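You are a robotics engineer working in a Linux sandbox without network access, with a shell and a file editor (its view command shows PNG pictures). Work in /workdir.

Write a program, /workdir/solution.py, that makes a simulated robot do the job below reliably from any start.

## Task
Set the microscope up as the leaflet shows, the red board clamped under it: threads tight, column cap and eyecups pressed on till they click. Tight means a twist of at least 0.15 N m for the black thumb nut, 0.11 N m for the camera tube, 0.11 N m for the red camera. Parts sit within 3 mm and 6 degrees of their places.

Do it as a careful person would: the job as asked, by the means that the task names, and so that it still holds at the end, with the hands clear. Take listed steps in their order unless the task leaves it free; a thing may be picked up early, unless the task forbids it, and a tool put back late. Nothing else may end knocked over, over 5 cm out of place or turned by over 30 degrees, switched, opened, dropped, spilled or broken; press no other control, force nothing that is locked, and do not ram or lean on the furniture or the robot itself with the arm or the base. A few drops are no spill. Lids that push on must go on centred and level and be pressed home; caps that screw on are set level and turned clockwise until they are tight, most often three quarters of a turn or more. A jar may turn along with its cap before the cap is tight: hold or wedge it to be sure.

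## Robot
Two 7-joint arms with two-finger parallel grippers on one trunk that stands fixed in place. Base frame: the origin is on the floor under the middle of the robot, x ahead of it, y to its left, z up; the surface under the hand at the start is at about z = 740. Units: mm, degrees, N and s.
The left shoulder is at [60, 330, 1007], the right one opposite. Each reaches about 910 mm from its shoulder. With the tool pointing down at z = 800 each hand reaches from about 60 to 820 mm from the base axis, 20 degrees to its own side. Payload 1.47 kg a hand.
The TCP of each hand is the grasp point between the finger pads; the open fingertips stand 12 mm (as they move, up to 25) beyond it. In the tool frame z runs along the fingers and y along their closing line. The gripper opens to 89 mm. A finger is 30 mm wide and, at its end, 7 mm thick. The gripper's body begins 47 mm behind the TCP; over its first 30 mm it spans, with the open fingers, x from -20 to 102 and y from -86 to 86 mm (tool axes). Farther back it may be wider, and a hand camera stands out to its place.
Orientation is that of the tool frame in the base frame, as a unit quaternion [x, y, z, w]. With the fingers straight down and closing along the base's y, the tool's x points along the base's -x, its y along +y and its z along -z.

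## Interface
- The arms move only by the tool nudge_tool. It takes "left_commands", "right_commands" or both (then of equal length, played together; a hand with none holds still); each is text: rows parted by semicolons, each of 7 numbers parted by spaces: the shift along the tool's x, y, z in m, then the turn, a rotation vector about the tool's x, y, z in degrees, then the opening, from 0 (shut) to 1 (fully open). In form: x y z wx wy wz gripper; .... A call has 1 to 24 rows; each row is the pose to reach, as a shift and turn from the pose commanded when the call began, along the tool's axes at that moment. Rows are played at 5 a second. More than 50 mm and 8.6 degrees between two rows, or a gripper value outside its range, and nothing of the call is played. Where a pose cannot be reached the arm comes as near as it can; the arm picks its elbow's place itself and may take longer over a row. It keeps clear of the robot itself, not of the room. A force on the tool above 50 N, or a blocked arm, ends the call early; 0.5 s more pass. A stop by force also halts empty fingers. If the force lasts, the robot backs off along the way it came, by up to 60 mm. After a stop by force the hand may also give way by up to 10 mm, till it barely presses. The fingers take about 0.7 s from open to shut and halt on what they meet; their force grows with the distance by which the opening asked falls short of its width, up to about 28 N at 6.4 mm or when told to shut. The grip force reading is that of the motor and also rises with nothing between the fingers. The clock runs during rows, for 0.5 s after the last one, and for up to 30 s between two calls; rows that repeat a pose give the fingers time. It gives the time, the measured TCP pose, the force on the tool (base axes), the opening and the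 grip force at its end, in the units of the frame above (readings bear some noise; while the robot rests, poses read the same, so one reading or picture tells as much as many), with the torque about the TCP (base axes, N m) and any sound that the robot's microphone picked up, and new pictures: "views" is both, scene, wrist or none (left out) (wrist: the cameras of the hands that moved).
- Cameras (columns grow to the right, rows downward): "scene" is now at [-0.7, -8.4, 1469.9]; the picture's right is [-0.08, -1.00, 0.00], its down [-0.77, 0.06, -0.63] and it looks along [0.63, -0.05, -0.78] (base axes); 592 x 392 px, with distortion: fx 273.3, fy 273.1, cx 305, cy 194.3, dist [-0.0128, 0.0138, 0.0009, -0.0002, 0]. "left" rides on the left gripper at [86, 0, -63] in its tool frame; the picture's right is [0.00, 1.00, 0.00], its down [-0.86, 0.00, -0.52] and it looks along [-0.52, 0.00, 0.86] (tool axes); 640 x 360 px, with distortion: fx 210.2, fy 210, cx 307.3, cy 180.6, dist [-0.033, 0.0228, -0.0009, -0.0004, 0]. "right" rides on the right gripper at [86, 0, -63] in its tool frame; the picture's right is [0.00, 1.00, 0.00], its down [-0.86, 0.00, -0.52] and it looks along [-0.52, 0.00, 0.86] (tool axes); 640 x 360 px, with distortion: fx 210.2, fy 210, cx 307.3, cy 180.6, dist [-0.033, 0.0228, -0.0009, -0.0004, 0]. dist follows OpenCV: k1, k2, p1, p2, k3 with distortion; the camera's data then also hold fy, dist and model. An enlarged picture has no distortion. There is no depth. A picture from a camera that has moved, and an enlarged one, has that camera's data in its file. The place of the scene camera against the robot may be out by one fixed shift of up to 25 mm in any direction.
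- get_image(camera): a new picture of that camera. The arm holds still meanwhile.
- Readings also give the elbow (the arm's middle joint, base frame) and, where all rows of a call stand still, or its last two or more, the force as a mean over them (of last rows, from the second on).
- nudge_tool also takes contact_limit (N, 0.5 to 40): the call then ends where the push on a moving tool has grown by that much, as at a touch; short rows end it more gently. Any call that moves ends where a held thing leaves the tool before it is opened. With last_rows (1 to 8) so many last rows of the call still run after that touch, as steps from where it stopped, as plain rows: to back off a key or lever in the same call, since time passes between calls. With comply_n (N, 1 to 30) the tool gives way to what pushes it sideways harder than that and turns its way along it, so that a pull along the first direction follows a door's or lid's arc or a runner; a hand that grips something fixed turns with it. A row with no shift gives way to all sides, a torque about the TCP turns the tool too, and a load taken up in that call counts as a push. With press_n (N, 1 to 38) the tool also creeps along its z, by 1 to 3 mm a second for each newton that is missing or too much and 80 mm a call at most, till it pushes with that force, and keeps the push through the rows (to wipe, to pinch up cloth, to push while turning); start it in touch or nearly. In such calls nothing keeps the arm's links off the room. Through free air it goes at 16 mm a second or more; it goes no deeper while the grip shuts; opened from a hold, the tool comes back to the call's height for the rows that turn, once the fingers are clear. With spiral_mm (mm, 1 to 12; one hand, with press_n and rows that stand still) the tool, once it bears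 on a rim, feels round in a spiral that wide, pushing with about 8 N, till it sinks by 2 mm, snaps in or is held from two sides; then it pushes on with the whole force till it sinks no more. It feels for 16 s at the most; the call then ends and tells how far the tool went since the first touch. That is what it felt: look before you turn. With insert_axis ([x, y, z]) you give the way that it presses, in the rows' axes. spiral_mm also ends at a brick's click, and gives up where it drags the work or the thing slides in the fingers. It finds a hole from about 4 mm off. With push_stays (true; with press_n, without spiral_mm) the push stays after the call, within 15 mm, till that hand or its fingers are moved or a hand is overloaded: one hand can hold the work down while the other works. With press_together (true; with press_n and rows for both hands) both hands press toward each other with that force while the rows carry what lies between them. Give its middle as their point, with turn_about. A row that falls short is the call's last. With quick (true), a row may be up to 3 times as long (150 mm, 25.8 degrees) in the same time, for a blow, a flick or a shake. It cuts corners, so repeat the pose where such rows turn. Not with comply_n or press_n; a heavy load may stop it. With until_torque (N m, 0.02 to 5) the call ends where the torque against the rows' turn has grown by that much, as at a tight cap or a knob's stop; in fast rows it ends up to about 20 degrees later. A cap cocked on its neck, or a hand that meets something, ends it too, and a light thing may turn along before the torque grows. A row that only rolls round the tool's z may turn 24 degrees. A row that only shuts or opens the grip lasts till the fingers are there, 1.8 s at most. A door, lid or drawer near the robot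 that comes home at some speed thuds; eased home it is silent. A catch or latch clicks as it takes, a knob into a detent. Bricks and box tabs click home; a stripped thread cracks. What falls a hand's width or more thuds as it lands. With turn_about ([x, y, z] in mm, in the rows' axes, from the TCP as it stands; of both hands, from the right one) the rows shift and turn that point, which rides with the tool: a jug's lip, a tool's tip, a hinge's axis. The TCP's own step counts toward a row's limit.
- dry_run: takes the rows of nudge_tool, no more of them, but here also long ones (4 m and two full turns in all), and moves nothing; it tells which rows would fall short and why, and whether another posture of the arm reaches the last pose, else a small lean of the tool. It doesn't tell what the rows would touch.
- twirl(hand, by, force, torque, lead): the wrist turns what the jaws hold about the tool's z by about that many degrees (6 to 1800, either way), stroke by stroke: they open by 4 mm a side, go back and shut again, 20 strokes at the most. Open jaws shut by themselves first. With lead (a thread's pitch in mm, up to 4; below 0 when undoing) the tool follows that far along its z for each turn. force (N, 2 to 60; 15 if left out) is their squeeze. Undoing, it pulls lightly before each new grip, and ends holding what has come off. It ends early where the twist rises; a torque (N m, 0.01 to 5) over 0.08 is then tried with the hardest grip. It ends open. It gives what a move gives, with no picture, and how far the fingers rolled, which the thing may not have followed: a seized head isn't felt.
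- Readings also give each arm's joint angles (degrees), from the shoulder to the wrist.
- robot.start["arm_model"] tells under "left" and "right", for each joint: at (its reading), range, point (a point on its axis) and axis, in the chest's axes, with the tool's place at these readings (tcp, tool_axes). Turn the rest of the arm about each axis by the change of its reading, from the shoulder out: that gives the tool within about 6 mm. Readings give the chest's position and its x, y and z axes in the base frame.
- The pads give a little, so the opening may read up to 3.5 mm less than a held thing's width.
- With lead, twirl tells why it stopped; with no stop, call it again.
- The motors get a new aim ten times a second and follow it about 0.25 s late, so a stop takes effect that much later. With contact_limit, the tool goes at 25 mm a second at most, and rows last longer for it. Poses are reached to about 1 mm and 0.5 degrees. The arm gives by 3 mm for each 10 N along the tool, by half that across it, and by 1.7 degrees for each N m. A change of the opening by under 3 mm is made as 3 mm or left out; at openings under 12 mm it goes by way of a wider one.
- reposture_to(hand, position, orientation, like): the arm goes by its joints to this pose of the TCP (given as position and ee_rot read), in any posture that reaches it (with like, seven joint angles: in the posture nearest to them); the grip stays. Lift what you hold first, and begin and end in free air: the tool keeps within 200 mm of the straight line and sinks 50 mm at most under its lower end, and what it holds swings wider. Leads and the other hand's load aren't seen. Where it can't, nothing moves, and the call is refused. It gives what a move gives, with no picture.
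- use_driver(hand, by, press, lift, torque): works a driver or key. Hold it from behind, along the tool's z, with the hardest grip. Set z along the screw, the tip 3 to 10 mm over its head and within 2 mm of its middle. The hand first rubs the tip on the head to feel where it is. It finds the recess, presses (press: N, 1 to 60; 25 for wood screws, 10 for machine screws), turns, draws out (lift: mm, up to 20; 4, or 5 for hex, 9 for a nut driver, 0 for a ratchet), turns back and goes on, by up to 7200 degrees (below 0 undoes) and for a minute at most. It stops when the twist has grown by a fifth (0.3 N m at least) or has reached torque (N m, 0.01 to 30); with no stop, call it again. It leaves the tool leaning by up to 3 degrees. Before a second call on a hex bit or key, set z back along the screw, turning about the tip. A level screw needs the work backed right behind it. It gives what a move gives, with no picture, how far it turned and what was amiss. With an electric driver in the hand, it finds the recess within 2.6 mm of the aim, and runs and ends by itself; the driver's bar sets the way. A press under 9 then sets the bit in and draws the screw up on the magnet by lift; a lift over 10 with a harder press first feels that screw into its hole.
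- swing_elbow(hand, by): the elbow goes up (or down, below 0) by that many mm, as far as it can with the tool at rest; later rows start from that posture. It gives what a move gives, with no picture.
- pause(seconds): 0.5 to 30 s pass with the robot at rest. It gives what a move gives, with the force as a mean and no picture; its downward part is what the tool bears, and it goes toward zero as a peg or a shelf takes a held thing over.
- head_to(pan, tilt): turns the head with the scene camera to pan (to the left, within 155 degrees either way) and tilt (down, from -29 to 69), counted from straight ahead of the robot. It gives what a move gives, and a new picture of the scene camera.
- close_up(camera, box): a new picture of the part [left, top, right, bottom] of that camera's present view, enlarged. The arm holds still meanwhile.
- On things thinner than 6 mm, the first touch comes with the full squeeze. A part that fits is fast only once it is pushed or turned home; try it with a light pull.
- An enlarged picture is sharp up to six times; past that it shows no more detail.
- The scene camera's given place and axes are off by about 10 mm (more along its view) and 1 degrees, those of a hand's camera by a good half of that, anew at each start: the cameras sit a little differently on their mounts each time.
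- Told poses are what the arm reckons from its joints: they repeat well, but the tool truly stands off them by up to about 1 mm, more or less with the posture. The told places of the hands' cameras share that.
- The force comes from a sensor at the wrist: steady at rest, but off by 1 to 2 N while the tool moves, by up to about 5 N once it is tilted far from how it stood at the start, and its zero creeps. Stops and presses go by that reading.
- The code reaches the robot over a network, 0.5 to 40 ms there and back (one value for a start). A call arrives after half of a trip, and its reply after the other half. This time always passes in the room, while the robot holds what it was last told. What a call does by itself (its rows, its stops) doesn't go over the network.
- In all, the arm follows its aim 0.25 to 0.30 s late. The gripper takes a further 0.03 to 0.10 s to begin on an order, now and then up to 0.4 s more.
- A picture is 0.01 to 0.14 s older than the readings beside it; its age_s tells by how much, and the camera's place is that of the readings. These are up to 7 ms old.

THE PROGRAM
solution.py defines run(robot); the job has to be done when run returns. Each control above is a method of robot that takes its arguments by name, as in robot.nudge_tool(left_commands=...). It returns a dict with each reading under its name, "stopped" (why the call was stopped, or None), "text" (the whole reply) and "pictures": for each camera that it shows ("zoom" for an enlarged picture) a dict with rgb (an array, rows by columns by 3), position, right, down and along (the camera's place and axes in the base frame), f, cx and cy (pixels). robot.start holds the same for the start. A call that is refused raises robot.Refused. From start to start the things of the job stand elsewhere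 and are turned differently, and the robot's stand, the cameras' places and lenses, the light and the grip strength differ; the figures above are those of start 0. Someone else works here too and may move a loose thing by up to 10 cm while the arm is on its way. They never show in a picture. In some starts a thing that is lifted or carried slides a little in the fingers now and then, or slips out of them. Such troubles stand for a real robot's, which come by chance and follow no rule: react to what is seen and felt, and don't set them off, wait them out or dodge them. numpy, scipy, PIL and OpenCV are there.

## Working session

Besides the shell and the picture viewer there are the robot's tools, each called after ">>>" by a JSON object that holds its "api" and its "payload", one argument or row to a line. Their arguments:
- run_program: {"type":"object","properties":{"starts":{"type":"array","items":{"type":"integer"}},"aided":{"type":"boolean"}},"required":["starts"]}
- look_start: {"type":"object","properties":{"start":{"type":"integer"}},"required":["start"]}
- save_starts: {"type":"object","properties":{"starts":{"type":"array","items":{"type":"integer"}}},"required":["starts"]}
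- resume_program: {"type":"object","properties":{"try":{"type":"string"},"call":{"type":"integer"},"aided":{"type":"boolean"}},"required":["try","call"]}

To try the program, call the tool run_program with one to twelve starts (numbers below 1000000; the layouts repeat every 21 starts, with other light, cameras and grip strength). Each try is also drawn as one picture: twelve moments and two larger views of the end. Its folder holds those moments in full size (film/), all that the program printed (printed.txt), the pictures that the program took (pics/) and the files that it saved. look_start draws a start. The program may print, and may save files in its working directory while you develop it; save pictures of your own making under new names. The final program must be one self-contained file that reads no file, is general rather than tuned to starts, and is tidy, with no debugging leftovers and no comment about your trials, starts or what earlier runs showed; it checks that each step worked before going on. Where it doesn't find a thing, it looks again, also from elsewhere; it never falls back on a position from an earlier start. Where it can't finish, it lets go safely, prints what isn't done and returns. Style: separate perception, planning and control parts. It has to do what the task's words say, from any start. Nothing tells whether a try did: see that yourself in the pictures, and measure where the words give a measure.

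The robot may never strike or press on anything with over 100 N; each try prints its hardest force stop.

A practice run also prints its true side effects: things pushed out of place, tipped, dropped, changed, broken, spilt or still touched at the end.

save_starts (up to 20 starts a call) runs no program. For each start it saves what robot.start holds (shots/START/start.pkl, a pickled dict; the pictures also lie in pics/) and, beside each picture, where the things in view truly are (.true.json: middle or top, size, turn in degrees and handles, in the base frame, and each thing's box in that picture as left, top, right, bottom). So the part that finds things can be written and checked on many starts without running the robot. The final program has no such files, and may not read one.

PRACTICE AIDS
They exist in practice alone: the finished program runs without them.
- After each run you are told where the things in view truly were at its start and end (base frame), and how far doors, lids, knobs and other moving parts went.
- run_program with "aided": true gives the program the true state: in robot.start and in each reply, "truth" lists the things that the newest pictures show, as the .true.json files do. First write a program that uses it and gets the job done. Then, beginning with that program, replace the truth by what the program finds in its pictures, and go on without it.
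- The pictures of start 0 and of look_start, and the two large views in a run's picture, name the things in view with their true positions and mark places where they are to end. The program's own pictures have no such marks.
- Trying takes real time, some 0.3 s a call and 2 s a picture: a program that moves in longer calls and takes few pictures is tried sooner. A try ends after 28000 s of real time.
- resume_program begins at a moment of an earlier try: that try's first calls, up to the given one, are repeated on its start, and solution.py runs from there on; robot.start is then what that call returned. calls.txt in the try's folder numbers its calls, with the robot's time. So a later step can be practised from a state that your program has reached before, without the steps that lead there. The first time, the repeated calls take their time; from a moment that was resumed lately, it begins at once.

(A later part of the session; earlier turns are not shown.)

```bash
cd /workdir; cat src/60_control.py src/70_job.py; cat dev/harness.py dev/build.py
```

```text
# =====================================================================================
# Control: one hand, with its camera and its senses
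# =====================================================================================

class Trouble(Exception):
    """Something went otherwise than planned."""


class Hand:
    """The aim is where the tool would be without a load; the rows of a call count from there."""

    MOST_ROWS, SWING, GIVE = 24, 7.0, np.array([0.15, 0.15, 0.3])
    POSTURE = [-112, 44, 127, 116, -34, 94, -110]

    def __init__(self, robot, limb):
        self.robot, self.limb, self.name = robot, limb, limb.name
        self.read(robot.start)
        self.camera = Camera(robot.start['pictures'][self.name], self.frame)
        self.aim, self.opening = self.frame, WIDEST
        self.load = self.held = None

    def read(self, reply):
        def reading(name):
            return np.array(reply[f'{self.name}_{name}'], float)
        self.frame = pose(reading('position'), Rotation.from_quat(reading('ee_rot')).as_matrix())
        self.force, self.torque, self.width = reading('wrist_force'), reading('ft_torque'), float(reading('grip_width'))
        self.stopped, self.text = reply['stopped'], reply['text']

    def rows(self, frames):
        twists = [twist_of(inverse(self.aim) @ frame) / (1000, 1000, 1000, 1, 1, 1) for frame in frames]
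        text = ';'.join(' '.join(f'{value:.5f}' for value in (*twist, self.opening / WIDEST)) for twist in twists)
        return {f'{self.name}_commands': text}

    def play(self, frames, loaded=False, **options):
        """Sends the tool through the frames; tells whether it got to the last without a stop."""
        for first in range(0, len(frames), self.MOST_ROWS):
            part = frames[first:first + self.MOST_ROWS]
            self.read(self.robot.nudge_tool(**self.rows(part), **options))
            distance, angle = gap(part[-1], self.frame)
            if self.stopped or 'press_n' in options or distance > (15 if loaded else 2) or angle > 3:
                self.aim = self.frame
            else:
                self.aim = part[-1] if loaded else blend(part[-1], self.frame, 0.5)
            if self.load:
                self.load.frame = self.frame @ self.held
                if self.width < 1.5:
                    self.load = None
                    raise Trouble('it slipped out of the fingers')
            if self.stopped or distance > 15:
                return False
        return True

    def steps(self, start, end, stride):
        distance, angle = gap(start, end)
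        count = int(max(distance / stride, angle / self.SWING)) + 1
        return [blend(start, end, (k + 1) / count) for k in range(count)]

    def glide(self, target, stride=30.0, **options):
        return self.play(self.steps(self.aim, target, stride), **options)

    def travel(self, target, bodies):
        """Takes the tool, with what it holds, to the target round the bodies."""
        balls = hand_balls(round(max(self.opening, self.width)), 12)
        if self.load:
            balls = np.vstack([balls, shape_balls(self.load.shape, self.held)])
        states = find_way(self.limb, self.aim, target, balls, [body for body in bodies if body is not self.load])
        if states is None:
            raise Trouble('there is no free way')
        legs = [self.limb.between(*ends, 30 if self.load else 40, self.SWING)[1:] for ends in zip(states, states[1:])]
        if not self.play(np.concatenate(legs)):
            raise Trouble('the arm did not get there')

    def take_posture(self):
        """Puts the elbow up and out, where the hand stands."""
        self.read(self.robot.reposture_to(
            hand=self.name, position=self.aim[:3, 3].tolist(), like=self.POSTURE,
            orientation=Rotation.from_matrix(self.aim[:3, :3]).as_quat().tolist()))
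        self.aim = self.frame

    def set_opening(self, opening):
        self.opening, self.load = float(np.clip(opening, 0, WIDEST)), None
        self.play([self.aim], loaded=True)

    def yield_to(self, force):
        """Moves as far as the arm is bent by this force, so that it no longer pushes."""
        self.play([self.aim @ pose(self.GIVE * (force @ self.aim[:3, :3]))], loaded=True)
        self.aim = self.frame

    def moment_about(self, frame):
        """The torque (N m) on the tool about the frame's z."""
        return (self.torque + np.cross(self.frame[:3, 3] - frame[:3, 3], self.force) / 1000) @ frame[:3, 2]

    def view(self, box):
        picture = self.robot.close_up(camera=self.name, box=[int(round(side)) for side in box])['pictures']['zoom']
        return View(picture, self.camera, self.width)

    def view_of(self, points):
        return self.view(self.camera.box_round(carry(inverse(self.frame), points)))


# =====================================================================================
# Control: the job
# =====================================================================================

SURVEY_BOX, FINGER_BOXES = (125, 0, 489, 205), ((70, 195, 300, 324), (315, 195, 545, 324))
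SURVEY_LANES = {'left': (510, 300, 90), 'right': (-560, -340, -120)}


def surroundings(body, margin):
    """The corners of a box round the body."""
    points = carry(body.frame, body.shape.hull)
    return np.vstack([points + margin * side * axis for side in SIDES for axis in (X, Y, Z)])


class Job:
    def __init__(self, robot):
        self.hands = [Hand(robot, Limb(name, (60, 330 * side, 1007))) for name, side in zip(('left', 'right'), SIDES)]
        self.scene = Scene()

    def hand_of(self, leg):
        return next(hand for hand in self.hands if hand.limb is leg.limb)

    def go_home(self, hand):
        hand.travel(hand.limb.home, self.scene.things)
        hand.opening = WIDEST
        hand.take_posture()

    def first_survey(self):
        for hand in self.hands:
            self.go_home(hand)
        finger_views = []
        views = self.survey_views(finger_views)
        self.scene.find_fixtures(views, finger_views)
        self.scene.find_loose(self.wanted(), views)

    def wanted(self):
        return [KINDS[step.kind] for step in STEPS if step.name not in self.scene.placed]

    def survey_views(self, finger_views=None):
        views = []
        for hand in self.hands:
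            lanes = SURVEY_LANES[hand.name]
            spots = [(516, y, 0) for y in lanes] + [(685, y, 11) for y in lanes[::-1]]
            for index, (x, y, pitch) in enumerate(spots):
                hand.travel(shift(x, y, 1050) @ turn(Y, -pitch) @ DOWN, self.scene.things)
                if finger_views is not None and index == 0:
                    finger_views += [hand.view(box) for box in FINGER_BOXES]
                views.append(hand.view(SURVEY_BOX))
            self.go_home(hand)
        return views

    def plan(self, thing, goal):
        holds = [(hand.limb, grasp) for hand in self.hands for grasp in grasps_of(thing.kind)]
        bodies, stations = self.scene.others(thing), [lying_station(thing), goal]
        legs, cost = next(RouteSearch(thing.kind, stations, holds, bodies).routes(), (None, np.inf))
        if cost > 10:
            stations += spare_stations(thing, bodies, self.scene.outline)
            legs, cost = next(RouteSearch(thing.kind, stations, holds, bodies).routes(), (None, np.inf))
        if legs is None:
            raise Trouble('no hand can take it')
        return legs[0]

    def revised(self, leg, thing):
        """The same leg for the thing as it is now known to lie, if that is still free."""
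        frame = thing.kind.nearest(thing.frame, leg.pick.frame)
        station = replace(leg.pick.station, frames=[frame])
        search = RouteSearch(thing.kind, [station], [(leg.limb, leg.grasp)], self.scene.others(thing))
        cost, visit = search.visit(station, leg.limb, leg.grasp, frame)
        if np.isinf(cost + search.hopes[0].min()) or gap(frame, leg.pick.frame)[0] > 15:
            return None
        return replace(leg, pick=visit)

    def approach(self, thing, goal):
        """Brings a hand close over the thing, looking at it on the way; gives the leg that it begins."""
        leg, busy = None, None
        for _ in range(5):
            leg = leg or self.plan(thing, goal)
            hand = self.hand_of(leg)
            if busy not in (None, hand):
                self.go_home(busy)
            busy, views = hand, []
            hand.travel(leg.pick.hover, self.scene.things)
            for back in (None, 65):
                if back:
                    hand.opening = leg.pick.opening
                    hand.glide(leg.pick.tool @ shift(z=-back))
                views.append(hand.view_of(surroundings(thing, 6 if back else 20)))
                if not self.scene.refit(thing, views):
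                    raise Trouble('it is not where it was')
                leg = self.revised(leg, thing)
                if leg is None:
                    break
            else:
                return leg
        raise Trouble('no grasp holds up to a close look')

    def pick(self, leg, thing):
        hand, visit = self.hand_of(leg), leg.pick
        hand.opening = visit.opening
        hand.glide(visit.tool @ shift(z=-30))
        way = hand.steps(hand.aim, visit.tool @ shift(z=-4), 4) + hand.steps(visit.tool @ shift(z=-4), visit.tool, 1.5)
        if not hand.play(way, contact_limit=6):
            raise Trouble('the fingers met something')
        hand.set_opening(0)
        if abs(hand.width - leg.grasp.width) > 5:
            raise Trouble('the fingers did not get hold of it')
        off = twist_of(inverse(hand.frame) @ visit.tool) * (1, 0, 1, 0, 1, 0)
        hand.load, hand.held = thing, frame_of(off) @ inverse(leg.grasp.tool)
        hand.glide(visit.lifted, stride=10)

    def sight(self, hand, thing, parent=None, mouth=None):
        """Looks how the thing sits in the fingers, and where its seat is; gives the tool in the thing's frame."""
        def square(reach):
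            return carry(mouth, [(x * reach, y * reach, 0) for x, y in CORNERS]) if parent else np.zeros((0, 3))

        view = hand.view_of(np.vstack([surroundings(thing, 6), square(20)]))
        thing.frame = view.tool @ hand.held
        if not self.scene.refit_held(thing, view):
            raise Trouble('it is not seen in the fingers')
        hand.held = inverse(view.tool) @ thing.frame
        if parent:
            views = [view, hand.view_of(square(130))]
            if not self.scene.refit_stand(views):
                raise Trouble('the microscope is not where it was')
            if parent.kind.loose:
                self.scene.refit_placed(parent, views, 0.4)
        return inverse(hand.held)

    def lower(self, hand, target, axis, guided):
        """Lowers the held thing along the axis till it bears; gives how far it is from the target."""
        heights = sorted({*np.arange(guided + 3, guided - 4, -1.2), *np.linspace(guided - 4, 3, 8 * (guided > 12)),
                          *np.arange(min(3, guided - 4), -3.5, -1.0)}, reverse=True)
        hand.glide(moved(target, axis * (guided + 5)), stride=12)
        hand.play([moved(target, axis * height) for height in heights], contact_limit=5)
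        return (hand.frame[:3, 3] - target[:3, 3]) @ axis

    def release(self, hand, visit):
        hand.set_opening(visit.opening)
        hand.glide(hand.aim @ shift(z=-visit.station.standoff), stride=15)

    def put_down(self, leg, thing):
        hand, visit = self.hand_of(leg), leg.put
        hand.travel(visit.lifted, self.scene.things)
        tool = self.sight(hand, thing)
        self.lower(hand, visit.frame @ tool, Z, 3)
        thing.frame = visit.frame
        self.release(hand, visit)

    def install(self, leg, thing, step):
        hand, visit, parent = self.hand_of(leg), leg.put, self.scene.placed[step.parent]
        spun = inverse(parent.frame) @ visit.frame
        hand.travel(visit.lifted, self.scene.things)
        tool = self.sight(hand, thing, parent, visit.frame @ shift(z=step.guided))
        seat = parent.frame @ spun
        axis, free = seat[:3, 2], hand.force
        left = self.lower(hand, seat @ tool, axis, step.guided)
        if left > 2.5 and not (step.twist or step.clicks):
            hand.play([hand.aim] * 3, press_n=10, spiral_mm=4, insert_axis=(-axis @ hand.aim[:3, :3]).tolist())
            hand.yield_to(hand.force - free)
            left = self.lower(hand, moved(hand.frame, -axis * ((hand.frame - seat @ tool)[:3, 3] @ axis)), axis, 0)
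        if step.clicks:
            hand.play([hand.aim] * 15, press_n=35, insert_axis=(-axis @ hand.aim[:3, :3]).tolist())
        if step.twist:
            self.screw(hand, visit, tool, step, free)
        else:
            hand.yield_to(hand.force - free + 3 * axis * (step.drop > 0))
        self.release(hand, visit)
        thing.frame = thing.kind.nearest(thing.frame @ shift(z=-step.drop), parent.frame @ step.seat)
        self.scene.placed[step.name] = thing
        self.check(hand, thing, step)

    def screw(self, hand, visit, tool, step, free):
        """Runs the thing down its thread stroke by stroke, and tightens it in small turns."""
        start = hand.aim @ inverse(tool)

        def arc(first, last):
            angles = np.linspace(first, last, int(abs(last - first) / 8.2) + 2)[1:]
            return [start @ turn(Z, -angle) @ tool for angle in angles]

        idle, strained = hand.moment_about(start), 0
        for _ in range(40):
            angle, twist = 0, 0
            while angle < STROKE - 1:
                if twist > 0.04:
                    hand.play(arc(angle, min(angle + 5, STROKE)), loaded=True)
                else:
                    hand.play(arc(angle, STROKE), loaded=True, until_torque=0.07)
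                angle = max(angle + 1, -twist_of(inverse(start) @ hand.aim @ inverse(tool))[5])
                twist = hand.moment_about(start) - idle
                strained += twist > 1.15 * step.twist
                if twist > 1.5 * step.twist or strained > 6:
                    return
            hand.set_opening(visit.opening)
            start = start @ shift(z=-STROKE / 360)
            hand.play(arc(STROKE, 0), loaded=True)
            idle = hand.moment_about(start)
            hand.set_opening(0)

    def check(self, hand, thing, step):
        parent = self.scene.placed[step.parent]
        view = hand.view_of(surroundings(thing, 15))
        self.scene.refit_placed(thing, [view], 1.5)
        return thing.kind.apart(thing.frame, parent.frame @ step.seat)

    def recover(self):
        """Lets go, brings the hands home and looks over the table anew."""
        for hand in self.hands:
            if gap(hand.frame, hand.limb.home)[0] > 20:
                hand.set_opening(hand.width + 8)
                hand.glide(hand.aim @ shift(z=-50))
                self.go_home(hand)
        self.scene.find_loose(self.wanted(), self.survey_views())

    def attempt(self, step):
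        things = self.scene.loose(KINDS[step.kind])
        if not things:
            raise Trouble('it is not found')
        thing = max(things, key=lambda thing: thing.centre[1])
        while step.name not in self.scene.placed:
            goal = seat_station(step, self.scene.placed[step.parent].frame @ step.seat)
            leg = self.approach(thing, goal)
            self.pick(leg, thing)
            if leg.put.station.final:
                self.install(leg, thing, step)
            else:
                self.put_down(leg, thing)
            self.go_home(self.hand_of(leg))

    def do(self, step):
        for _ in range(3):
            try:
                return self.attempt(step)
            except Trouble:
                self.recover()
        raise Trouble(step.name)


def run(robot):
    job = Job(robot)
    job.first_survey()
    for step in STEPS:
        job.do(step)


# ---------------- development harness (not part of the final program) ----------------
import pickle as _pk, base64 as _b64, time as _tm, traceback as _tb, zlib as _z
np.set_printoptions(precision=1, suppress=True, linewidth=200)
class _Dev:
    n = 0; replies = []; states = {}; shots = []; f = None; t0 = _tm.time(); job = None; npic = 0; quiet = False
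def say(*a):
    if _Dev.f: print(*a, file=_Dev.f, flush=True)
def _v(a, k=1): return '(' + ' '.join('%.*f' % (k, x) for x in a) + ')'
class _Rec:
    def __init__(s, robot): s.robot = robot; s.start = robot.start; s.Refused = robot.Refused
    def __getattr__(s, name):
        def call(**k):
            _Dev.n += 1
            try: r = getattr(s.robot, name)(**k)
            except s.Refused as e:
                _Dev.replies.append((name, k, str(e))); say('  #%d REFUSED' % _Dev.n, name, e); raise
            q = dict(r); q['pictures'] = {c: {a: b for a, b in p.items() if a != 'rgb'} for c, p in r.get('pictures', {}).items()}
            _Dev.replies.append((name, k, q))
            if name == 'close_up':
                _Dev.npic += 1; r['pictures']['zoom']['index'] = _Dev.npic - 1
            h = k.get('hand') or ('left' if 'left_commands' in k else 'right' if 'right_commands' in k else None)
            if h and h + '_position' in r:
                extra = [l for l in r['text'].split('\n') if l and not l.startswith(('left_', 'right_', 'time', 'chest', 'head pan')) and 'joints allow' not in l]
                opts = {a: b for a, b in k.items() if not a.endswith('commands') and a not in ('hand', 'position', 'orientation', 'like', 'insert_axis')}
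                say('  #%d t%.0f %s %s%s p%s F%s T%s w%.1f g%.0f %s %s' % (_Dev.n, r['time'], name[:5], h[0], k.get(h + '_commands', '').count(';') + 1, _v(r[h + '_position']), _v(r[h + '_wrist_force']), _v(r[h + '_ft_torque'], 2), r[h + '_grip_width'], r[h + '_grip_force'], opts or '', ' | '.join(extra).replace('the force on the tool changed by as much as was asked; the commanded pose now lies on the row\'s line, as far along as the tool got', 'TOUCH')[:400]))
            return r
        return call
def _state(job):
    sc = job.scene
    return dict(n=_Dev.n, npic=_Dev.npic, things=[(t.kind.name, t.frame.tolist()) for t in sc.things], placed={k: sc.things.index(t) for k, t in sc.placed.items()}, outline=sc.outline.tolist(),
                hands=[dict(mount=h.camera.mount.tolist(), colour=h.camera.table_colour.tolist(), aim=h.aim.tolist(), opening=h.opening, offset=h.camera.offset.tolist(), focal=h.camera.focal, middle=h.camera.middle.tolist()) for h in job.hands])
def _restore(job, st):
    sc = job.scene; sc.things = [Thing(KINDS[n], np.array(f)) for n, f in st['things']]; sc.placed = {k: sc.things[i] for k, i in st['placed'].items()}; sc.outline = np.array(st['outline'])
    for h, d in zip(job.hands, st['hands']):
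        h.camera.mount[:] = d['mount']; h.camera.table_colour = np.array(d['colour']); h.aim = np.array(d['aim']); h.opening = d['opening']; h.camera.offset = np.array(d['offset']); h.camera.focal = d['focal']; h.camera.middle = np.array(d['middle'])
    _Dev.n = st['n']
_vinit = View.__init__
def _vi(s, picture, *a):
    _vinit(s, picture, *a); s.index = picture.get('index'); s.meta = ({**{k: v for k, v in picture.items() if k != 'rgb'}, 'position': s.told[:3, 3]}, a[1])
View.__init__ = _vi
_fit = fit_edges
def fit_edges(*a, **k):
    _Dev.q = _fit(*a, **k); _Dev.qs.append(_Dev.q); return _Dev.q
_Dev.qs = []
def _shot(tag, views, things):
    for v in views: _Dev.shots.append(dict(tag=tag, n=_Dev.n, index=v.index, meta=v.meta, mount=v.mount.copy(), things=[(t.kind.name, t.frame.copy()) for t in things], others=[(t.kind.name, t.frame.copy()) for t in _Dev.job.scene.others(*things)]))
def _wrap(cls, name):
    def deco(f):
        if not hasattr(cls, name): return
        old = getattr(cls, name)
        def new(*a, **k):
            _Dev.qs = []; return f(old, *a, **k)
        setattr(cls, name, new)
    return deco
def _qs(): return 'q' + _v(_Dev.qs[-9:], 2)
@_wrap(Scene, 'refit')
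def _(old, s, thing, views):
    f = thing.frame.copy(); r = old(s, thing, views); _shot('lie ' + thing.kind.name, views[-1:], [thing])
    say(' refit', thing.kind.name, r, _v(thing.centre), 'tilt %.1f' % angle_between(thing.frame[:3, 2], Z), 'd', _v(thing.centre - carry(f, thing.shape.centre)), 'a%.1f' % thing.kind.apart(f, thing.frame)[1], _qs(), 'shot', len(_Dev.shots) - 1); return r
@_wrap(Scene, 'refit_held')
def _(old, s, thing, view):
    f = thing.frame.copy(); r = old(s, thing, view); _shot('held ' + thing.kind.name, [view], [thing])
    say(' held', r, _v(twist_of(inverse(view.tool) @ thing.frame @ inverse(f) @ view.tool)), _qs(), 'shot', len(_Dev.shots) - 1); return r
@_wrap(Scene, 'refit_stand')
def _(old, s, views):
    r = old(s, views); _shot('stand', views, list(s.placed.values()))
    say(' stand', r, 'base', _v(twist_of(s.placed['base'].frame)), _qs(), 'shot', len(_Dev.shots) - 1); return r
@_wrap(Scene, 'refit_placed')
def _(old, s, thing, views, play):
    f = thing.frame.copy(); r = old(s, thing, views, play); _shot('placed', views[:1], [thing])
    say(' placed', thing.kind.name, r, _v(twist_of(inverse(f) @ thing.frame)), _qs(), 'shot', len(_Dev.shots) - 1); return r
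_ti = Trouble.__init__
def _tinit(s, *a): _ti(s, *a); say(' !! TROUBLE', *a); print('!', _Dev.n, _Dev.step, *a)
Trouble.__init__ = _tinit; _Dev.step = ''
@_wrap(Scene, 'find_loose')
def _(old, s, kinds, views):
    t = _tm.time(); r = old(s, kinds, views); _shot('survey', views, s.things)
    say(' survey %.0fs' % (_tm.time() - t), len(s.things), '; '.join('%s%s t%.0f' % (t.kind.name, _v(t.centre, 0), angle_between(t.frame[:3, 2], Z)) for t in s.things))
    say(' mounts', [_v(twist_of(h.camera.mount), 2) for h in _Dev.job.hands]); return r
def _desc(l):
    def v(x):
        s = l.limb.state(x.tool); return '(%d,%d,%d l%d r%d o%d)' % (*x.frame[:3, 3], np.hypot(*s[3:5]), l.limb.roll(x.tool)[1], x.opening)
    return '%s w%d g%d/%.1f %s>%s' % (l.limb.name, l.grasp.width, angle_between(l.grasp.tool[:3, 2], -Z), l.grasp.cost, v(l.pick), v(l.put))
@_wrap(Job, 'plan')
def _(old, s, *a, **k):
    t = _tm.time(); r = old(s, *a, **k); say(' plan %.1fs' % (_tm.time() - t), _desc(r)); return r
@_wrap(Job, 'lower')
def _(old, s, *a, **k):
    r = old(s, *a, **k); say(' lower left %.1f' % r); return r
_vo = Hand.view
def _view(s, box):
    _Dev.last = _vo(s, box); return _Dev.last
Hand.view = _view
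@_wrap(Job, 'check')
def _(old, s, hand, thing, step):
    f = thing.frame.copy(); r = old(s, hand, thing, step)
    seat = s.scene.placed[step.parent].frame @ step.seat
    say(' check', 'felt', _v(twist_of(inverse(seat) @ thing.kind.nearest(f, seat))), 'seen', _v(twist_of(inverse(seat) @ thing.kind.nearest(thing.frame, seat))), _qs(), 'shot', len(_Dev.shots) - 1); return r
@_wrap(Job, 'do')
def _(old, s, step):
    if step.name in s.scene.placed: return True
    _Dev.step = step.name; _Dev.states.setdefault(step.name, _state(s)); say('== %s  call %d  real %.0fs' % (step.name, _Dev.n, _tm.time() - _Dev.t0))
    if step.name == UNTIL: raise SystemExit
    if step.parent not in s.scene.placed or step.kind in globals().get('SKIP', ()): return
    try: return old(s, step)
    except Trouble: pass
@_wrap(Job, '__init__')
def _(old, s, robot):
    old(s, robot); _Dev.job = s
@_wrap(Job, 'first_survey')
def _(old, s):
    return _restore(s, STATE) if STATE else old(s)
_run = run
def run(robot):
    if not _Dev.f: _Dev.f = open('log.txt', 'w')
    rec = _Rec(robot); start = dict(robot.start)
    if STATE: start['pictures'] = {n: dict(f=210, cx=320, cy=180, position=np.zeros(3)) for n in ('left', 'right')}; rec.start = start
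    try: _run(rec)
    except SystemExit: pass
    except Exception: say(_tb.format_exc()); print(_tb.format_exc()[-150:])
    finally:
        start['pictures'] = {c: {a: b for a, b in p.items() if a != 'rgb'} for c, p in start['pictures'].items()}
        if not _Dev.quiet: _pk.dump(dict(start=start, replies=_Dev.replies, states=_Dev.states, shots=_Dev.shots, resumed=STATE), open('rec.pkl', 'wb'))
        print('calls', _Dev.n, 'placed', len(_Dev.job.scene.placed) - 1, 'real %.0fs' % (_tm.time() - _Dev.t0))
"""build.py final | build.py dev [until=STEP] [from=RUN_DIR_PREFIX:STEP] [extra=FILE]"""
import sys,glob,pickle
src=''.join(open(f).read() for f in sorted(glob.glob('/workdir/src/*.py')))
if sys.argv[1]=='dev':
    o=dict(a.split('=',1) for a in sys.argv[2:]); st=None
    if 'from' in o:
        r,step=o['from'].split(':'); d=glob.glob('/workdir/runs/%s*'%r)[0]
        st=pickle.load(open(d+'/rec.pkl','rb'))['states'][step]; print('resume try',d.split('/')[-1],'call',st['n'])
    src+='\nUNTIL=%r\nSTATE=%r\nSKIP=%r\n'%(o.get('until'),st,o.get('skip','').split(','))+open('/workdir/dev/harness.py').read()
    if 'extra' in o: src+=open(o['extra']).read()
open('/workdir/solution.py','w').write(src); compile(src,'solution.py','exec')
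```

```bash
cd /workdir/dev; for f in lib.py rp.py p2.py sh.py shm.py why.py ed.py lg.sh lc.sh x1.py; do echo "## $f"; cat $f; done; ls ../runs | tail -20; ls det | head -30
```

```text
## lib.py
import glob,sys,pickle,time,json
sys.path.insert(0,'/workdir/dev')
def load_src(ns,upto='99'):
    for f in sorted(glob.glob('/workdir/src/*.py')):
        if f.split('/')[-1][:2]<=upto: exec(compile(open(f).read(),f,'exec'),ns)
load_src(globals())
from mont import mont
np.set_printoptions(precision=2,suppress=True,linewidth=170)
def log(n): return pickle.load(open(glob.glob('/workdir/runs/%03d_*/log.pkl'%n)[0],'rb'))
def overlay(view,bodies,k=1,crop=None,others=(),flip=True,gain=1.0):
    im=cv2.resize((255*(view.rgb/255.)**(1/gain)).astype(np.uint8),None,fx=k,fy=k,interpolation=cv2.INTER_CUBIC); al=[]
    for b in bodies:
        i,l,t,_,_=visible_edges(b,view,[o for o in list(bodies)+list(others) if o is not b])
        if not len(l): continue
        P=carry(b.frame,l); uv=view.project(P); al.append(uv)
        d=t@b.frame[:3,:3].T*b.shape.spacing*.2
        for a,c in zip(view.project(P-d),view.project(P+d)):
            cv2.line(im,tuple(np.round(((a+.5)*k-.5)*16).astype(int).tolist()),tuple(np.round(((c+.5)*k-.5)*16).astype(int).tolist()),(0,255,0),1,cv2.LINE_AA,4)
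    if crop and al:
        uv=np.vstack(al); c=(uv.min(0)+uv.max(0))/2*k; h=max((uv.max(0)-uv.min(0)).max()*k/2*1.12,20)
        s=crop/2/h; im=cv2.warpAffine(im,np.array([[s,0,crop/2-s*c[0]],[0,s,crop/2-s*c[1]]]),(crop,crop),flags=cv2.INTER_AREA if s<1 else cv2.INTER_LINEAR)
    return im[::-1,::-1].copy() if flip else im
## rp.py
"""rp.py RUN [STEP [UNTIL]]: replays a recorded try offline through the present code (log to stdout)"""
import sys,glob,pickle,numpy as np
from PIL import Image
d=sorted(glob.glob('/workdir/runs/%s*'%sys.argv[1]))[0]; R=pickle.load(open(d+'/rec.pkl','rb'))
Zs=sorted(glob.glob(d+'/pics/*_zoom.png'),key=lambda f:int(f.split('/')[-1].split('_')[0])); Zs=Zs[len(Zs)-sum(x[0]=='close_up' for x in R['replies']):]
n0=R['resumed']['n'] if R['resumed'] else 0
st=R['states'][sys.argv[2]] if len(sys.argv)>2 and sys.argv[2]!='-' else R['resumed']
class Refused(Exception): pass
class Fake:
    Refused=Refused
    def __init__(s):
        s.i=st['n']-n0 if st else 0; s.k=sum(x[0]=='close_up' for x in R['replies'][:s.i])
        s.start=dict(R['start'])
        for x in R['replies'][:s.i]:
            if isinstance(x[2],dict) and 'left_position' in x[2]: s.start=dict(x[2])
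    def __getattr__(s,name):
        def call(**k):
            if s.i>=len(R['replies']): raise SystemExit
            n,_,q=R['replies'][s.i]
            if n!=name: print('DIVERGED at',s.i+n0+1,name,'vs',n); raise SystemExit
            s.i+=1
            if isinstance(q,str): raise Refused(q)
            q=dict(q)
            if n=='close_up': q['pictures']={'zoom':dict(q['pictures']['zoom'],rgb=np.array(Image.open(Zs[s.k]).convert('RGB')))}; s.k+=1
            return q
        return call
ns={'UNTIL':sys.argv[3] if len(sys.argv)>3 else None,'STATE':st,'__name__':'__main__'}
for f in sorted(glob.glob('/workdir/src/*.py'))+['/workdir/dev/harness.py']: exec(compile(open(f).read(),f,'exec'),ns)
D=ns['_Dev']; D.f=sys.stdout; D.quiet=True; F=Fake(); D.npic=F.k
ns['run'](F)
pickle.dump(D.shots,open('/tmp/shots.pkl','wb'))
## p2.py
from p1 import *
from collections import Counter
def world(s,name):
    T=[Thing(KINDS[n],f) for n,f in pickle.load(open('det/%d.pkl'%s,'rb'))]; out=pickle.load(open('det/o%d.pkl'%s,'rb'))
    placed={'base':[t for t in T if t.kind.name=='base'][0]}
    for st in STEPS:
        seat=placed[st.parent].frame@st.seat
        th=max([t for t in T if t.kind.name==st.kind and t not in placed.values()],key=lambda t:t.centre[1]); B=[t for t in T if t is not th]
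        if st.name==name: break
        th.frame=seat; placed[st.name]=th
    if angle_between(th.frame[:3,2],Z)<8 and st.kind!='arm': th.frame=aligned(th.frame,Z)
    th.frame=th.kind.righted(th.frame)
    return th,B,out,st,seat
def why(s,name):
    th,B,out,st,seat=world(s,name.strip('!'))
    if '!' in name: B=[b for b in [Thing(KINDS[n],f) for n,f in pickle.load(open('det/%d.pkl'%s,'rb'))] if np.linalg.norm(b.centre-th.centre)>8]
    holds=[(l,g) for l in LIMBS for g in grasps_of(th.kind)]
    R=RouteSearch(th.kind,[lying_station(th),seat_station(st,seat)],holds,B)
    print(s,name,th.frame[:3,3].round(),'z',th.frame[:3,2],'yaw %d'%heading(th.frame[:3,0]),'base',[b.frame[1,3].round() for b in B if b.kind.name=='base'])
    for p in (0,):
        H=R.hopes[p]; c=Counter(); S=R.stations[p]
        idx=np.argwhere(np.isfinite(H)); n=len(idx); idx=idx[np.random.default_rng(0).permutation(n)[:120]]
        for h,v in idx:
            l,g=holds[h]; cost,vis=R.visit(S,l,g,S.frames[v]); tag=l.name[0]+':'
            if np.isfinite(cost): c[tag+'ok%d'%angle_between(g.tool[:3,2],-Z)]+=1; continue
            if not suits(th.kind,g,round(g.width+7,1)): c[tag+'self']+=1; continue
            e,la=S.sweeps(S.frames[v],S.frames[v]@g.tool,13); balls=l.balls(np.r_[e,la],hand_balls(round(g.width+7,1)))
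            if headroom(balls).min()<1: c[tag+'table']+=1; continue
            b=min(B,key=lambda b:clearance(balls,[b],12).min()); c[tag+b.kind.name+('/arm' if clearance(balls[:,:-6],[b],12).min()>.7 else '')]+=1
        print('   ',p,n,dict(c.most_common(9)),'best %.1f'%min([R.revise(0,2+h) for h in np.argsort(H.min(1))[:150]]))
if __name__=='__main__':
    for a in sys.argv[1:]: s,n=a.split(':'); why(int(s),n.replace('_',' '))
## sh.py
"""sh.py RUN shot... [raw] [gN] : overlays of logged fits"""
from lib import *
from PIL import Image
def rundir(r): return sorted(glob.glob('/workdir/runs/%s*'%r))[0]
def rec(r): return pickle.load(open(rundir(r)+'/rec.pkl','rb'))
def zooms(r): return sorted(glob.glob(rundir(r)+'/pics/*_zoom.png'),key=lambda f:int(f.split('/')[-1].split('_')[0]))
def view_of_shot(r,R,s):
    Zs=zooms(r); n=sum(x[0]=='close_up' for x in R['replies'])
    p=dict(s['meta'][0]); p['rgb']=np.array(Image.open(Zs[len(Zs)-n+s['index']]).convert('RGB'))
    c=Camera(p,pose()); c.offset=np.zeros(3); c.mount[:]=s['mount']; return View(p,c,s['meta'][1])
if __name__=='__main__':
    r=sys.argv[1]; R=rec(r); ims=[]; g=1.3
    if 'rp' in sys.argv: R['shots']=pickle.load(open('/tmp/shots.pkl','rb'))
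    for a in sys.argv[2:]:
        if a[0]=='g': g=float(a[1:])
    for a in sys.argv[2:]:
        if not a[0].isdigit(): continue
        s=R['shots'][int(a.rstrip('r'))]; v=view_of_shot(r,R,s); T=[Thing(KINDS[n],f) for n,f in s['things']]; O=[Thing(KINDS[n],f) for n,f in s['others']]
        im=overlay(v,[] if a[-1]=='r' else T,others=O,gain=g); cv2.putText(im,'%s %s #%d'%(a,s['tag'],s['n']),(4,14),0,.5,(255,255,0),1); ims.append(im)
    mont(ims,min(len(ims),3 if len(ims)!=4 else 2))
## shm.py
"""shm.py RUN:shot[r] ... [gN] [cN]: overlays from several runs"""
from sh import *
g=1.5; ims=[]; C=3
for a in sys.argv[1:]:
    if a[0]=='g': g=float(a[1:]); continue
    if a[0]=='c': C=int(a[1:]); continue
    r,k=a.split(':'); R=rec(r)
    for k in k.split(','):
        s=R['shots'][int(k.rstrip('r'))]; v=view_of_shot(r,R,s); T=[Thing(KINDS[n],f) for n,f in s['things']]; O=[Thing(KINDS[n],f) for n,f in s['others']]
        im=overlay(v,[] if k[-1]=='r' else T,others=O,gain=g); im=cv2.resize(im,(560,315),interpolation=cv2.INTER_AREA); cv2.putText(im,'%s %s %s'%(r,k,s['tag']),(4,14),0,.5,(255,255,0),1); ims.append(im)
mont(ims,min(len(ims),C))
## why.py
"""why.py RUN STEP [rp]: why the route search fails"""
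from lib import *
import pickle,glob,sys
from collections import Counter
def scene_of(r,step):
    d=sorted(glob.glob('/workdir/runs/%s*'%r))[0]; st=pickle.load(open(d+'/rec.pkl','rb'))['states'][step]
    sc=Scene(); sc.things=[Thing(KINDS[n],np.array(f)) for n,f in st['things']]; sc.placed={k:sc.things[i] for k,i in st['placed'].items()}; sc.outline=np.array(st['outline']); return sc
LIMBS=[Limb(n,(60,330*s,1007)) for n,s in (('left',1),('right',-1))]
def why(sc,thing,station):
    holds=[(l,g) for l in LIMBS for g in grasps_of(thing.kind)]
    S=RouteSearch(thing.kind,[station],holds,sc.others(thing)); H=S.hopes[0]
    print('hopeful',np.isfinite(H).sum(),'of',H.size)
    out=[]
    for k in np.argsort(H.ravel())[:60]:
        h,s=divmod(k,H.shape[1])
        if np.isinf(H[h,s]): break
        l,g=holds[h]; fr=station.frames[s]; c,v=S.visit(station,l,g,fr); tool=fr@g.tool
        empty,laden=station.sweeps(fr,tool,13); op=round(min(g.width+7,WIDEST),1)
        b=np.concatenate([l.balls(empty,hand_balls(op)),l.balls(laden,hand_balls(g.width))])
        cl=sorted((round(float(clearance(b,[o],12).min()),1),o.kind.name) for o in sc.others(thing))[:2]
        out.append((c+H[h,s],'%s w%d lean%d hope %.1f cost %.1f suits %s %s head %.1f'%(l.name,g.width,angle_between(g.tool[:3,2],-Z),H[h,s],c,suits(thing.kind,g,op),cl,headroom(b).min())))
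    for c,t in sorted(out,key=lambda x:x[0])[:6]: print('  ',t)
if __name__=='__main__':
    sc=scene_of(sys.argv[1],sys.argv[2]); step=next(s for s in STEPS if s.name==sys.argv[2])
    for t in sc.loose(KINDS[step.kind]):
        print('PICK',t.centre,angle_between(t.frame[:3,2],Z)); why(sc,t,lying_station(t))
    print('PUT'); why(sc,t,seat_station(step,sc.placed[step.parent].frame@step.seat))
## ed.py
def sub(f,*pairs):
    p='/workdir/'+(f if '/' in f else 'src/'+f); s=open(p).read()
    for a,b in zip(pairs[::2],pairs[1::2]):
        assert s.count(a)==1,(f,s.count(a),a)
        s=s.replace(a,b)
    open(p,'w').write(s)
def between(f,a,b,new):
    "replace from a up to (not including) b"
    p='/workdir/'+(f if '/' in f else 'src/'+f); s=open(p).read()
    assert s.count(a)==1,(f,s.count(a),a)
    i=s.index(a); j=s.index(b,i+len(a)) if b else len(s)
    open(p,'w').write(s[:i]+new+s[j:])
## lg.sh
#!/bin/bash
# lg.sh RUN [from-pattern] [to-pattern]
f=$(ls -d /workdir/runs/$1* | head -1)/log.txt
sed -n "/${2:-== }/,/${3:-ZZZZ}/p" $f | grep -v '^ *File\|^    \|^Traceback' | cut -c1-${W:-300}
## lc.sh
#!/bin/bash
# condensed log: drops free moves
W=${W:-230} ./lg.sh "$1" "$2" "$3" | grep -v "repos\|mounts\|survey [0-9]" | awk '/^  #/ && !/[{|]/ && !/ [lr]1 / {next} {print}' | sed "s/stops so far: [0-9]*, the hardest at [0-9]* N//; s/{'contact_limit': \([0-9]*\)}/c\1/; s/stopped in row \([0-9]*\) ([a-z]* hand):/row\1/; s/ nudge//; s/ shot / s/" | cut -c1-${W:-230}
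## x1.py

def _run(robot):
    job = Job(robot); _restore(job, STATE); h = job.hands[0]; h.aim = h.frame; h.opening = 0
    start = h.frame.copy(); T0 = h.torque[2]
    def go(rows, **k):
        tw = [twist_of(inverse(h.aim) @ f) / (1000,1000,1000,1,1,1) for f, o in rows]
        txt = ';'.join(' '.join('%.5f' % v for v in (*t, o / WIDEST)) for t, (f, o) in zip(tw, rows))
        h.read(robot.nudge_tool(left_commands=txt, **k)); h.aim = h.frame if h.stopped else rows[-1][0]
    def at(a, z): return start @ turn(Z, a) @ shift(z=z)
    z = 0
    for k in range(34):
        n = 12 if k > 19 else 4
        go([(at(0, z), 0)] + [(at(90 * (i + 1) / n, z), 0) for i in range(n)], until_torque=0.08)
        if h.stopped: break
        z += 0.25
        go([(at(90, z - .25), 31)] + [(at(90 - 22.5 * (i + 1), z), 31) for i in range(4)])
    say('turned', k, twist_of(inverse(start) @ h.frame))
    go([(h.aim, 31)])
    a = twist_of(inverse(start) @ h.frame)[5]
    go([(at(a - a * (i + 1) / 5, z), 31) for i in range(5)])
    go([(at(0, z), 0)])
    for a in list(range(2, 31, 2)) + list(range(35, 91, 5)):
        go([(at(a, z), 0)]); say('   a', a, 'got %.1f' % twist_of(inverse(start) @ h.frame)[5], h.torque[2])
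    go([(h.aim, 31)]); go([(h.aim @ shift(z=-30), 31), (h.aim @ shift(z=-60), 31)])
    robot.close_up(camera='left', box=[250,110,370,178])
008_start14
008_start15
008_start16
008_start17
008_start18
008_start19
009_start1
010_start1
011_start1
012_start0
013_start0
013_start1
014_start0
014_start1
015_start1
016_start1
017_start0
017_start1
017_start8
017_start9
0.pkl
1.pkl
10.pkl
11.pkl
12.pkl
13.pkl
14.pkl
15.pkl
16.pkl
17.pkl
18.pkl
19.pkl
2.pkl
3.pkl
4.pkl
5.pkl
6.pkl
7.pkl
8.pkl
9.pkl
o0.pkl
o1.pkl
o10.pkl
o11.pkl
o12.pkl
o13.pkl
o14.pkl
o15.pkl
o16.pkl
o17.pkl
```

View /workdir/start0/pics/000_scene.png

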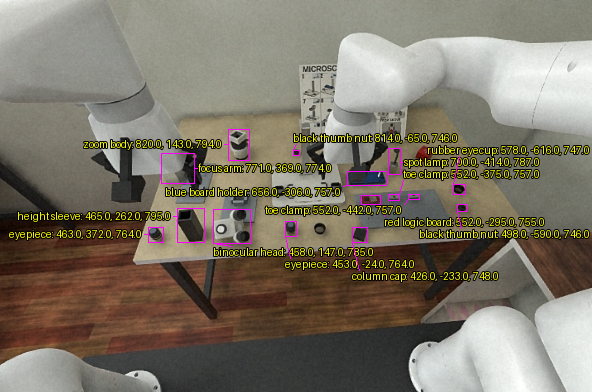

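```bash
cd /workdir/dev; cat p1.py; export OMP_NUM_THREADS=1 OPENBLAS_NUM_THREADS=1; python3 shm.py 017_start1:13,14r 017_start8:12,13r 017_start0:12,14r 017_start9:12,13r,14; ls ../runs/017_start1
```

```text
from lib import *
LIMBS=[Limb('left',(60,330,1007)),Limb('right',(60,-330,1007))]
def desc(l):
    def v(x):
        s=l.limb.state(x.tool); return '(%d,%d l%d r%d o%d)'%(x.frame[0,3],x.frame[1,3],np.hypot(*s[3:5]),l.limb.roll(x.tool)[1],x.opening)
    return '%s g%d/%.1f %s>%s'%(l.limb.name[0],angle_between(l.grasp.tool[:3,2],-Z),l.grasp.cost,v(l.pick),v(l.put))
def sim(s,full):
    T=[Thing(KINDS[n],f) for n,f in pickle.load(open('det/%d.pkl'%s,'rb'))]; out=pickle.load(open('det/o%d.pkl'%s,'rb'))
    placed={'base':[t for t in T if t.kind.name=='base'][0]}; o=[]; t00=time.time()
    for st in STEPS:
        t0=time.time(); seat=placed[st.parent].frame@st.seat
        c=[t for t in T if t.kind.name==st.kind and t not in placed.values()]
        if not c: o.append(st.name+' MISSING'); continue
        th=max(c,key=lambda t:t.centre[1]); B=[t for t in T if t is not th]
        if angle_between(th.frame[:3,2],Z)<8 or st.kind=='clamp': th.frame=aligned(th.frame,Z) if st.kind!='arm' else th.frame
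        th.frame=th.kind.righted(th.frame)
        holds=[(l,g) for l in LIMBS for g in grasps_of(th.kind)]
        S=[lying_station(th),seat_station(st,seat)]
        r=next(RouteSearch(th.kind,S,holds,B).routes(),None)
        if r is None or r[1]>10: r=next(RouteSearch(th.kind,S+spare_stations(th,B,out),holds,B).routes(),None)
        t1=time.time(); txt='NO ROUTE'
        if r:
            txt='%.1f '%r[1]+' | '.join(desc(l) for l in r[0])
            for l in r[0]:
                hb=hand_balls(l.grasp.width,12)
                w=[find_way(l.limb,l.limb.home,l.pick.hover,hand_balls(WIDEST,12),B+[Body(th.shape,l.pick.frame)]),
                   find_way(l.limb,l.pick.lifted,l.put.lifted,np.vstack([hb,shape_balls(th.shape,inverse(l.grasp.tool))]),B),
                   find_way(l.limb,l.put.hover,l.limb.home,hand_balls(l.put.opening,12),B+[Body(th.shape,l.put.frame)])]
                txt+=' w'+''.join(str(len(x)) if x else 'X' for x in w)
        if full or not r or 'X' in txt or r[1]>14: o.append('%s: %s  %.1fs %.1fs'%(st.name,txt,t1-t0,time.time()-t1))
        th.frame=seat; placed[st.name]=th
    print(s,placed['base'].frame[:2,3].round(),'%.0fs'%(time.time()-t00),'\n   '+'\n   '.join(o),flush=True)
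if __name__=='__main__':
    for s in map(int,sys.argv[1:]): sim(s,len(sys.argv)==2)
calls.txt
film
film.png
log.txt
pics
printed.txt
rec.pkl
solution.py
```

View /tmp/m.png

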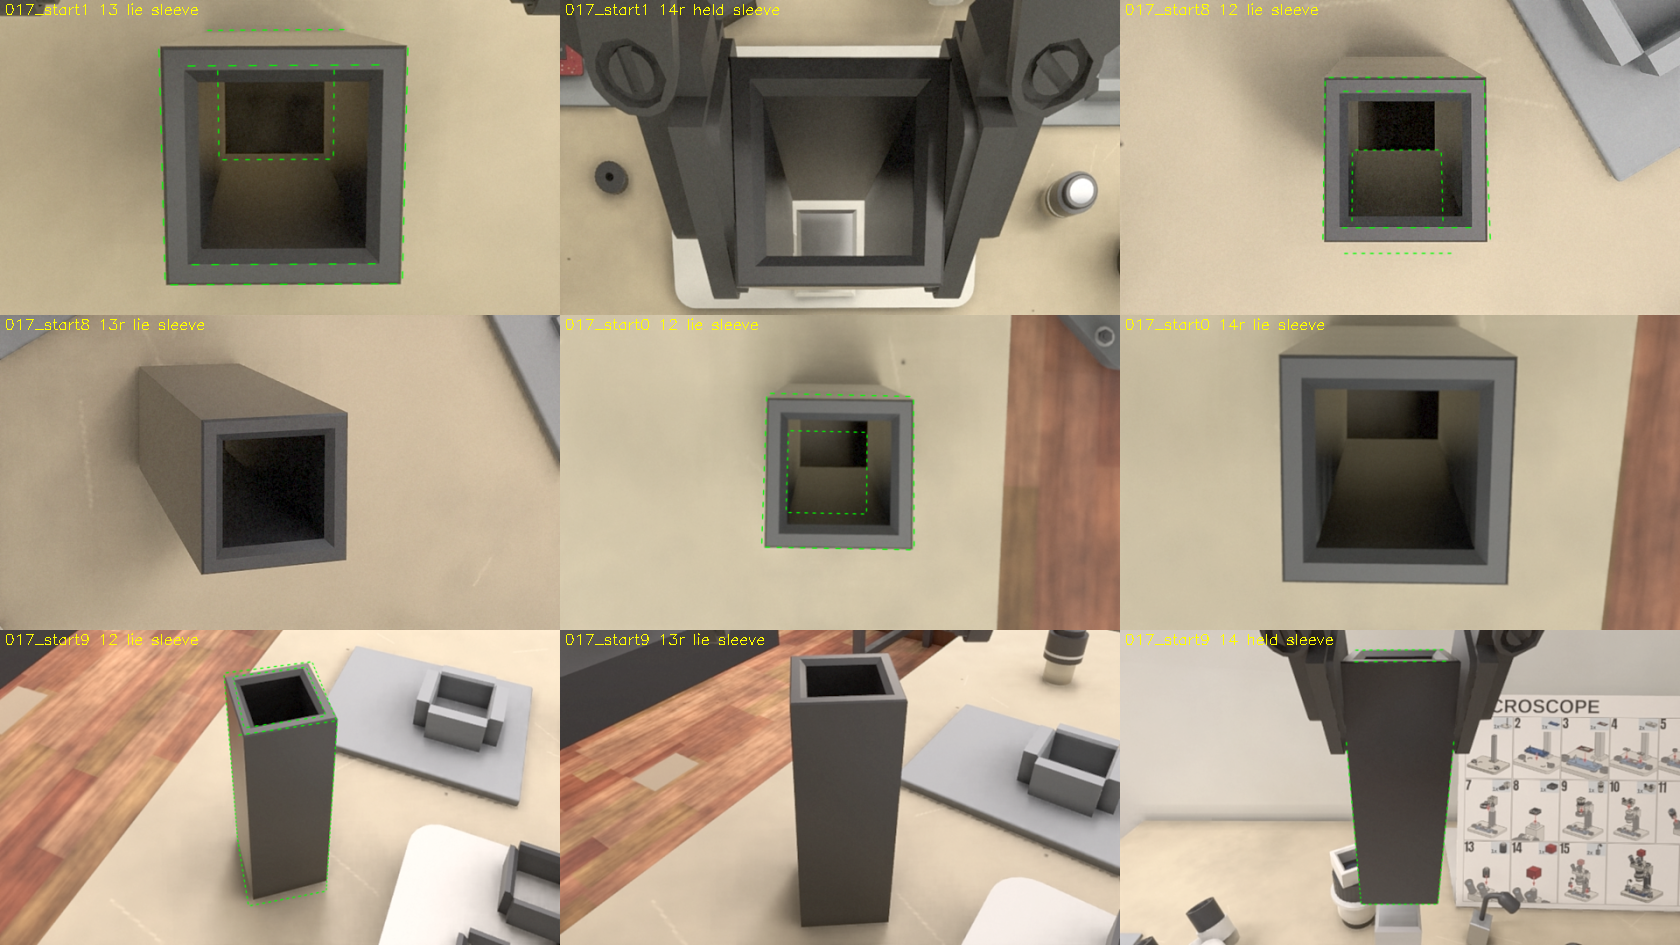

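```bash
cd /workdir/dev; for s in 0 1 8 9; do echo "--- $s"; W=170 ./lc.sh 017_start$s "== sleeve" "== arm" | grep -v "^  #" | head -14; done
```

```text
--- 0
== sleeve  call 36  real 138s
 plan 0.8s right w38 g27/2.2 (465,261,740 l28 r135 o52)>(698,-90,770 l28 r205 o45)
 refit sleeve True (466.1 269.0 797.5) tilt 8.7 d (0.8 7.9 2.5) a8.8 q(0.41 0.38 0.51 0.46 0.48 0.51 0.39 0.44 0.35) s12
 plan 0.6s right w38 g27/2.2 (466,277,743 l36 r134 o52)>(698,-90,770 l28 r205 o45)
 refit sleeve True (465.6 275.9 798.5) tilt 15.3 d (-0.5 6.9 0.9) a6.6 q(0.10 0.31 0.29 0.10 0.39 0.41 0.36 0.42 0.40) s13
 refit sleeve True (466.8 275.5 798.8) tilt 15.6 d (1.2 -0.4 0.4) a2.0 q(0.26 0.34 0.34 0.30 0.32 0.33 0.20 0.34 0.34) s14
 held True (14.4 -0.1 -24.6 0.0 -9.4 -0.1) q(0.24 0.26 0.32) s15
 stand True base (603.2 -89.4 740.0 0.0 -0.0 -0.1) q(0.76) s17
 lower left 187.8
 lower left 24.9
 placed sleeve True (-0.2 -0.3 -0.0 -1.4 0.5 0.1) q(0.44) s18
 check felt (0.3 -0.0 25.1 0.8 -0.6 0.1) seen (0.1 -0.3 25.1 -0.6 -0.1 0.2) q(0.44) s18
== arm  call 62  real 199s
--- 1
== sleeve  call 36  real 140s
 plan 0.1s left w38 g42/1.7 (895,180,740 l42 r166 o52)>(698,-39,768 l41 r218 o45)
 refit sleeve True (893.8 180.1 795.0) tilt 0.0 d (-1.3 -0.5 -0.0) a0.3 q(0.83 0.72) s12
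 refit sleeve True (893.9 180.7 795.0) tilt 0.0 d (0.1 0.6 0.0) a0.0 q(0.54 0.44) s13
 held True (25.0 0.1 15.2 -0.0 -36.3 0.0) q(0.37 0.40 0.33) s14
 stand True base (601.8 -40.9 740.0 -0.0 -0.0 -0.2) q(0.70) s16
 lower left 172.1
 lower left 6.0
 placed sleeve True (-0.0 0.2 0.1 2.1 0.4 1.3) q(0.80) s17
 check felt (56.8 2.2 11.2 -1.1 -8.1 -0.0) seen (56.8 2.4 11.3 0.9 -7.7 1.4) q(0.80) s17
== arm  call 60  real 199s
--- 8
== sleeve  call 36  real 135s
 plan 0.6s right w38 g27/2.2 (646,175,740 l28 r156 o52)>(698,-39,769 l28 r209 o45)
 refit sleeve True (652.3 189.5 798.3) tilt 15.6 d (5.9 13.7 3.3) a15.6 q(0.41 0.47 0.43 0.43 0.47 0.46 0.47 0.31 0.41) s12
 plan 0.6s left w38 g34/1.7 (659,202,745 l37 r161 o52)>(698,-39,769 l35 r217 o45)
 refit sleeve True (665.7 184.0 800.9) tilt 24.0 d (13.4 -5.5 2.6) a14.8 q(0.12 0.18 0.09 0.09 0.27 0.21 0.18 0.18 0.24) s13
 plan 0.1s left w38 g34/1.7 (686,193,750 l20 r62 o52)>(698,-39,769 l35 r217 o45)
 refit sleeve True (662.1 173.5 805.7) tilt 21.6 d (-3.6 -10.5 4.8) a14.6 q(0.09 0.28 0.40 0.28 0.37 0.29 0.24 0.27 0.30) s14
 plan 0.2s left w38 g34/1.7 (681,169,754 l34 r55 o52)>(698,-39,769 l35 r217 o45)
 refit sleeve True (660.8 164.7 804.2) tilt 30.2 d (-1.3 -8.9 -1.5) a13.5 q(0.10 0.25 0.25 0.20 0.18 0.21 0.15 0.06 0.25) s15
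 plan 0.3s right w38 g34/1.7 (682,148,756 l42 r156 o52)>(698,-39,769 l35 r210 o45)
 refit sleeve True (664.1 177.8 804.1) tilt 36.1 d (3.3 13.1 -0.0) a15.0 q(0.07 0.22 0.18 0.18 0.14 0.22 0.10 0.15 0.24) s16
 !! TROUBLE no grasp holds up to a close look
 plan 0.2s right w38 g27/2.2 (646,175,740 l28 r156 o52)>(698,-39,769 l28 r209 o45)
 refit sleeve True (650.5 187.0 797.9) tilt 12.8 d (3.9 11.3 2.9) a12.8 q(0.41 0.47 0.49 0.51 0.13 0.24 0.48 0.44 0.41) s29
--- 9
== sleeve  call 36  real 174s
 plan 0.5s left w38 g27/2.2 (481,135,741 l24 r145 o52)>(700,60,769 l27 r27 o45)
 refit sleeve True (483.2 136.0 801.0) tilt 0.0 d (2.5 -3.4 4.6) a11.7 q(0.31 0.20 0.27 0.38 0.40 0.19 0.53 0.42 0.43) s12
 refit sleeve True (480.7 142.8 795.0) tilt 0.0 d (-2.5 6.7 -6.0) a4.0 q(0.56 0.56 0.18 0.61 0.23 0.23 0.21 0.61 0.58) s13
 held True (0.8 -0.1 0.6 0.1 -0.7 -0.0) q(0.88) s14
 stand True base (601.7 59.7 740.0 0.0 -0.0 0.2) q(0.73) s16
 lower left 93.7
 lower left -0.7
 placed sleeve True (-0.6 0.3 0.1 0.1 0.6 0.1) q(0.72) s17
 check felt (1.3 0.4 -0.7 -0.1 -0.4 0.0) seen (0.7 0.7 -0.6 -0.0 0.2 0.2) q(0.72) s17
== arm  call 60  real 236s
```

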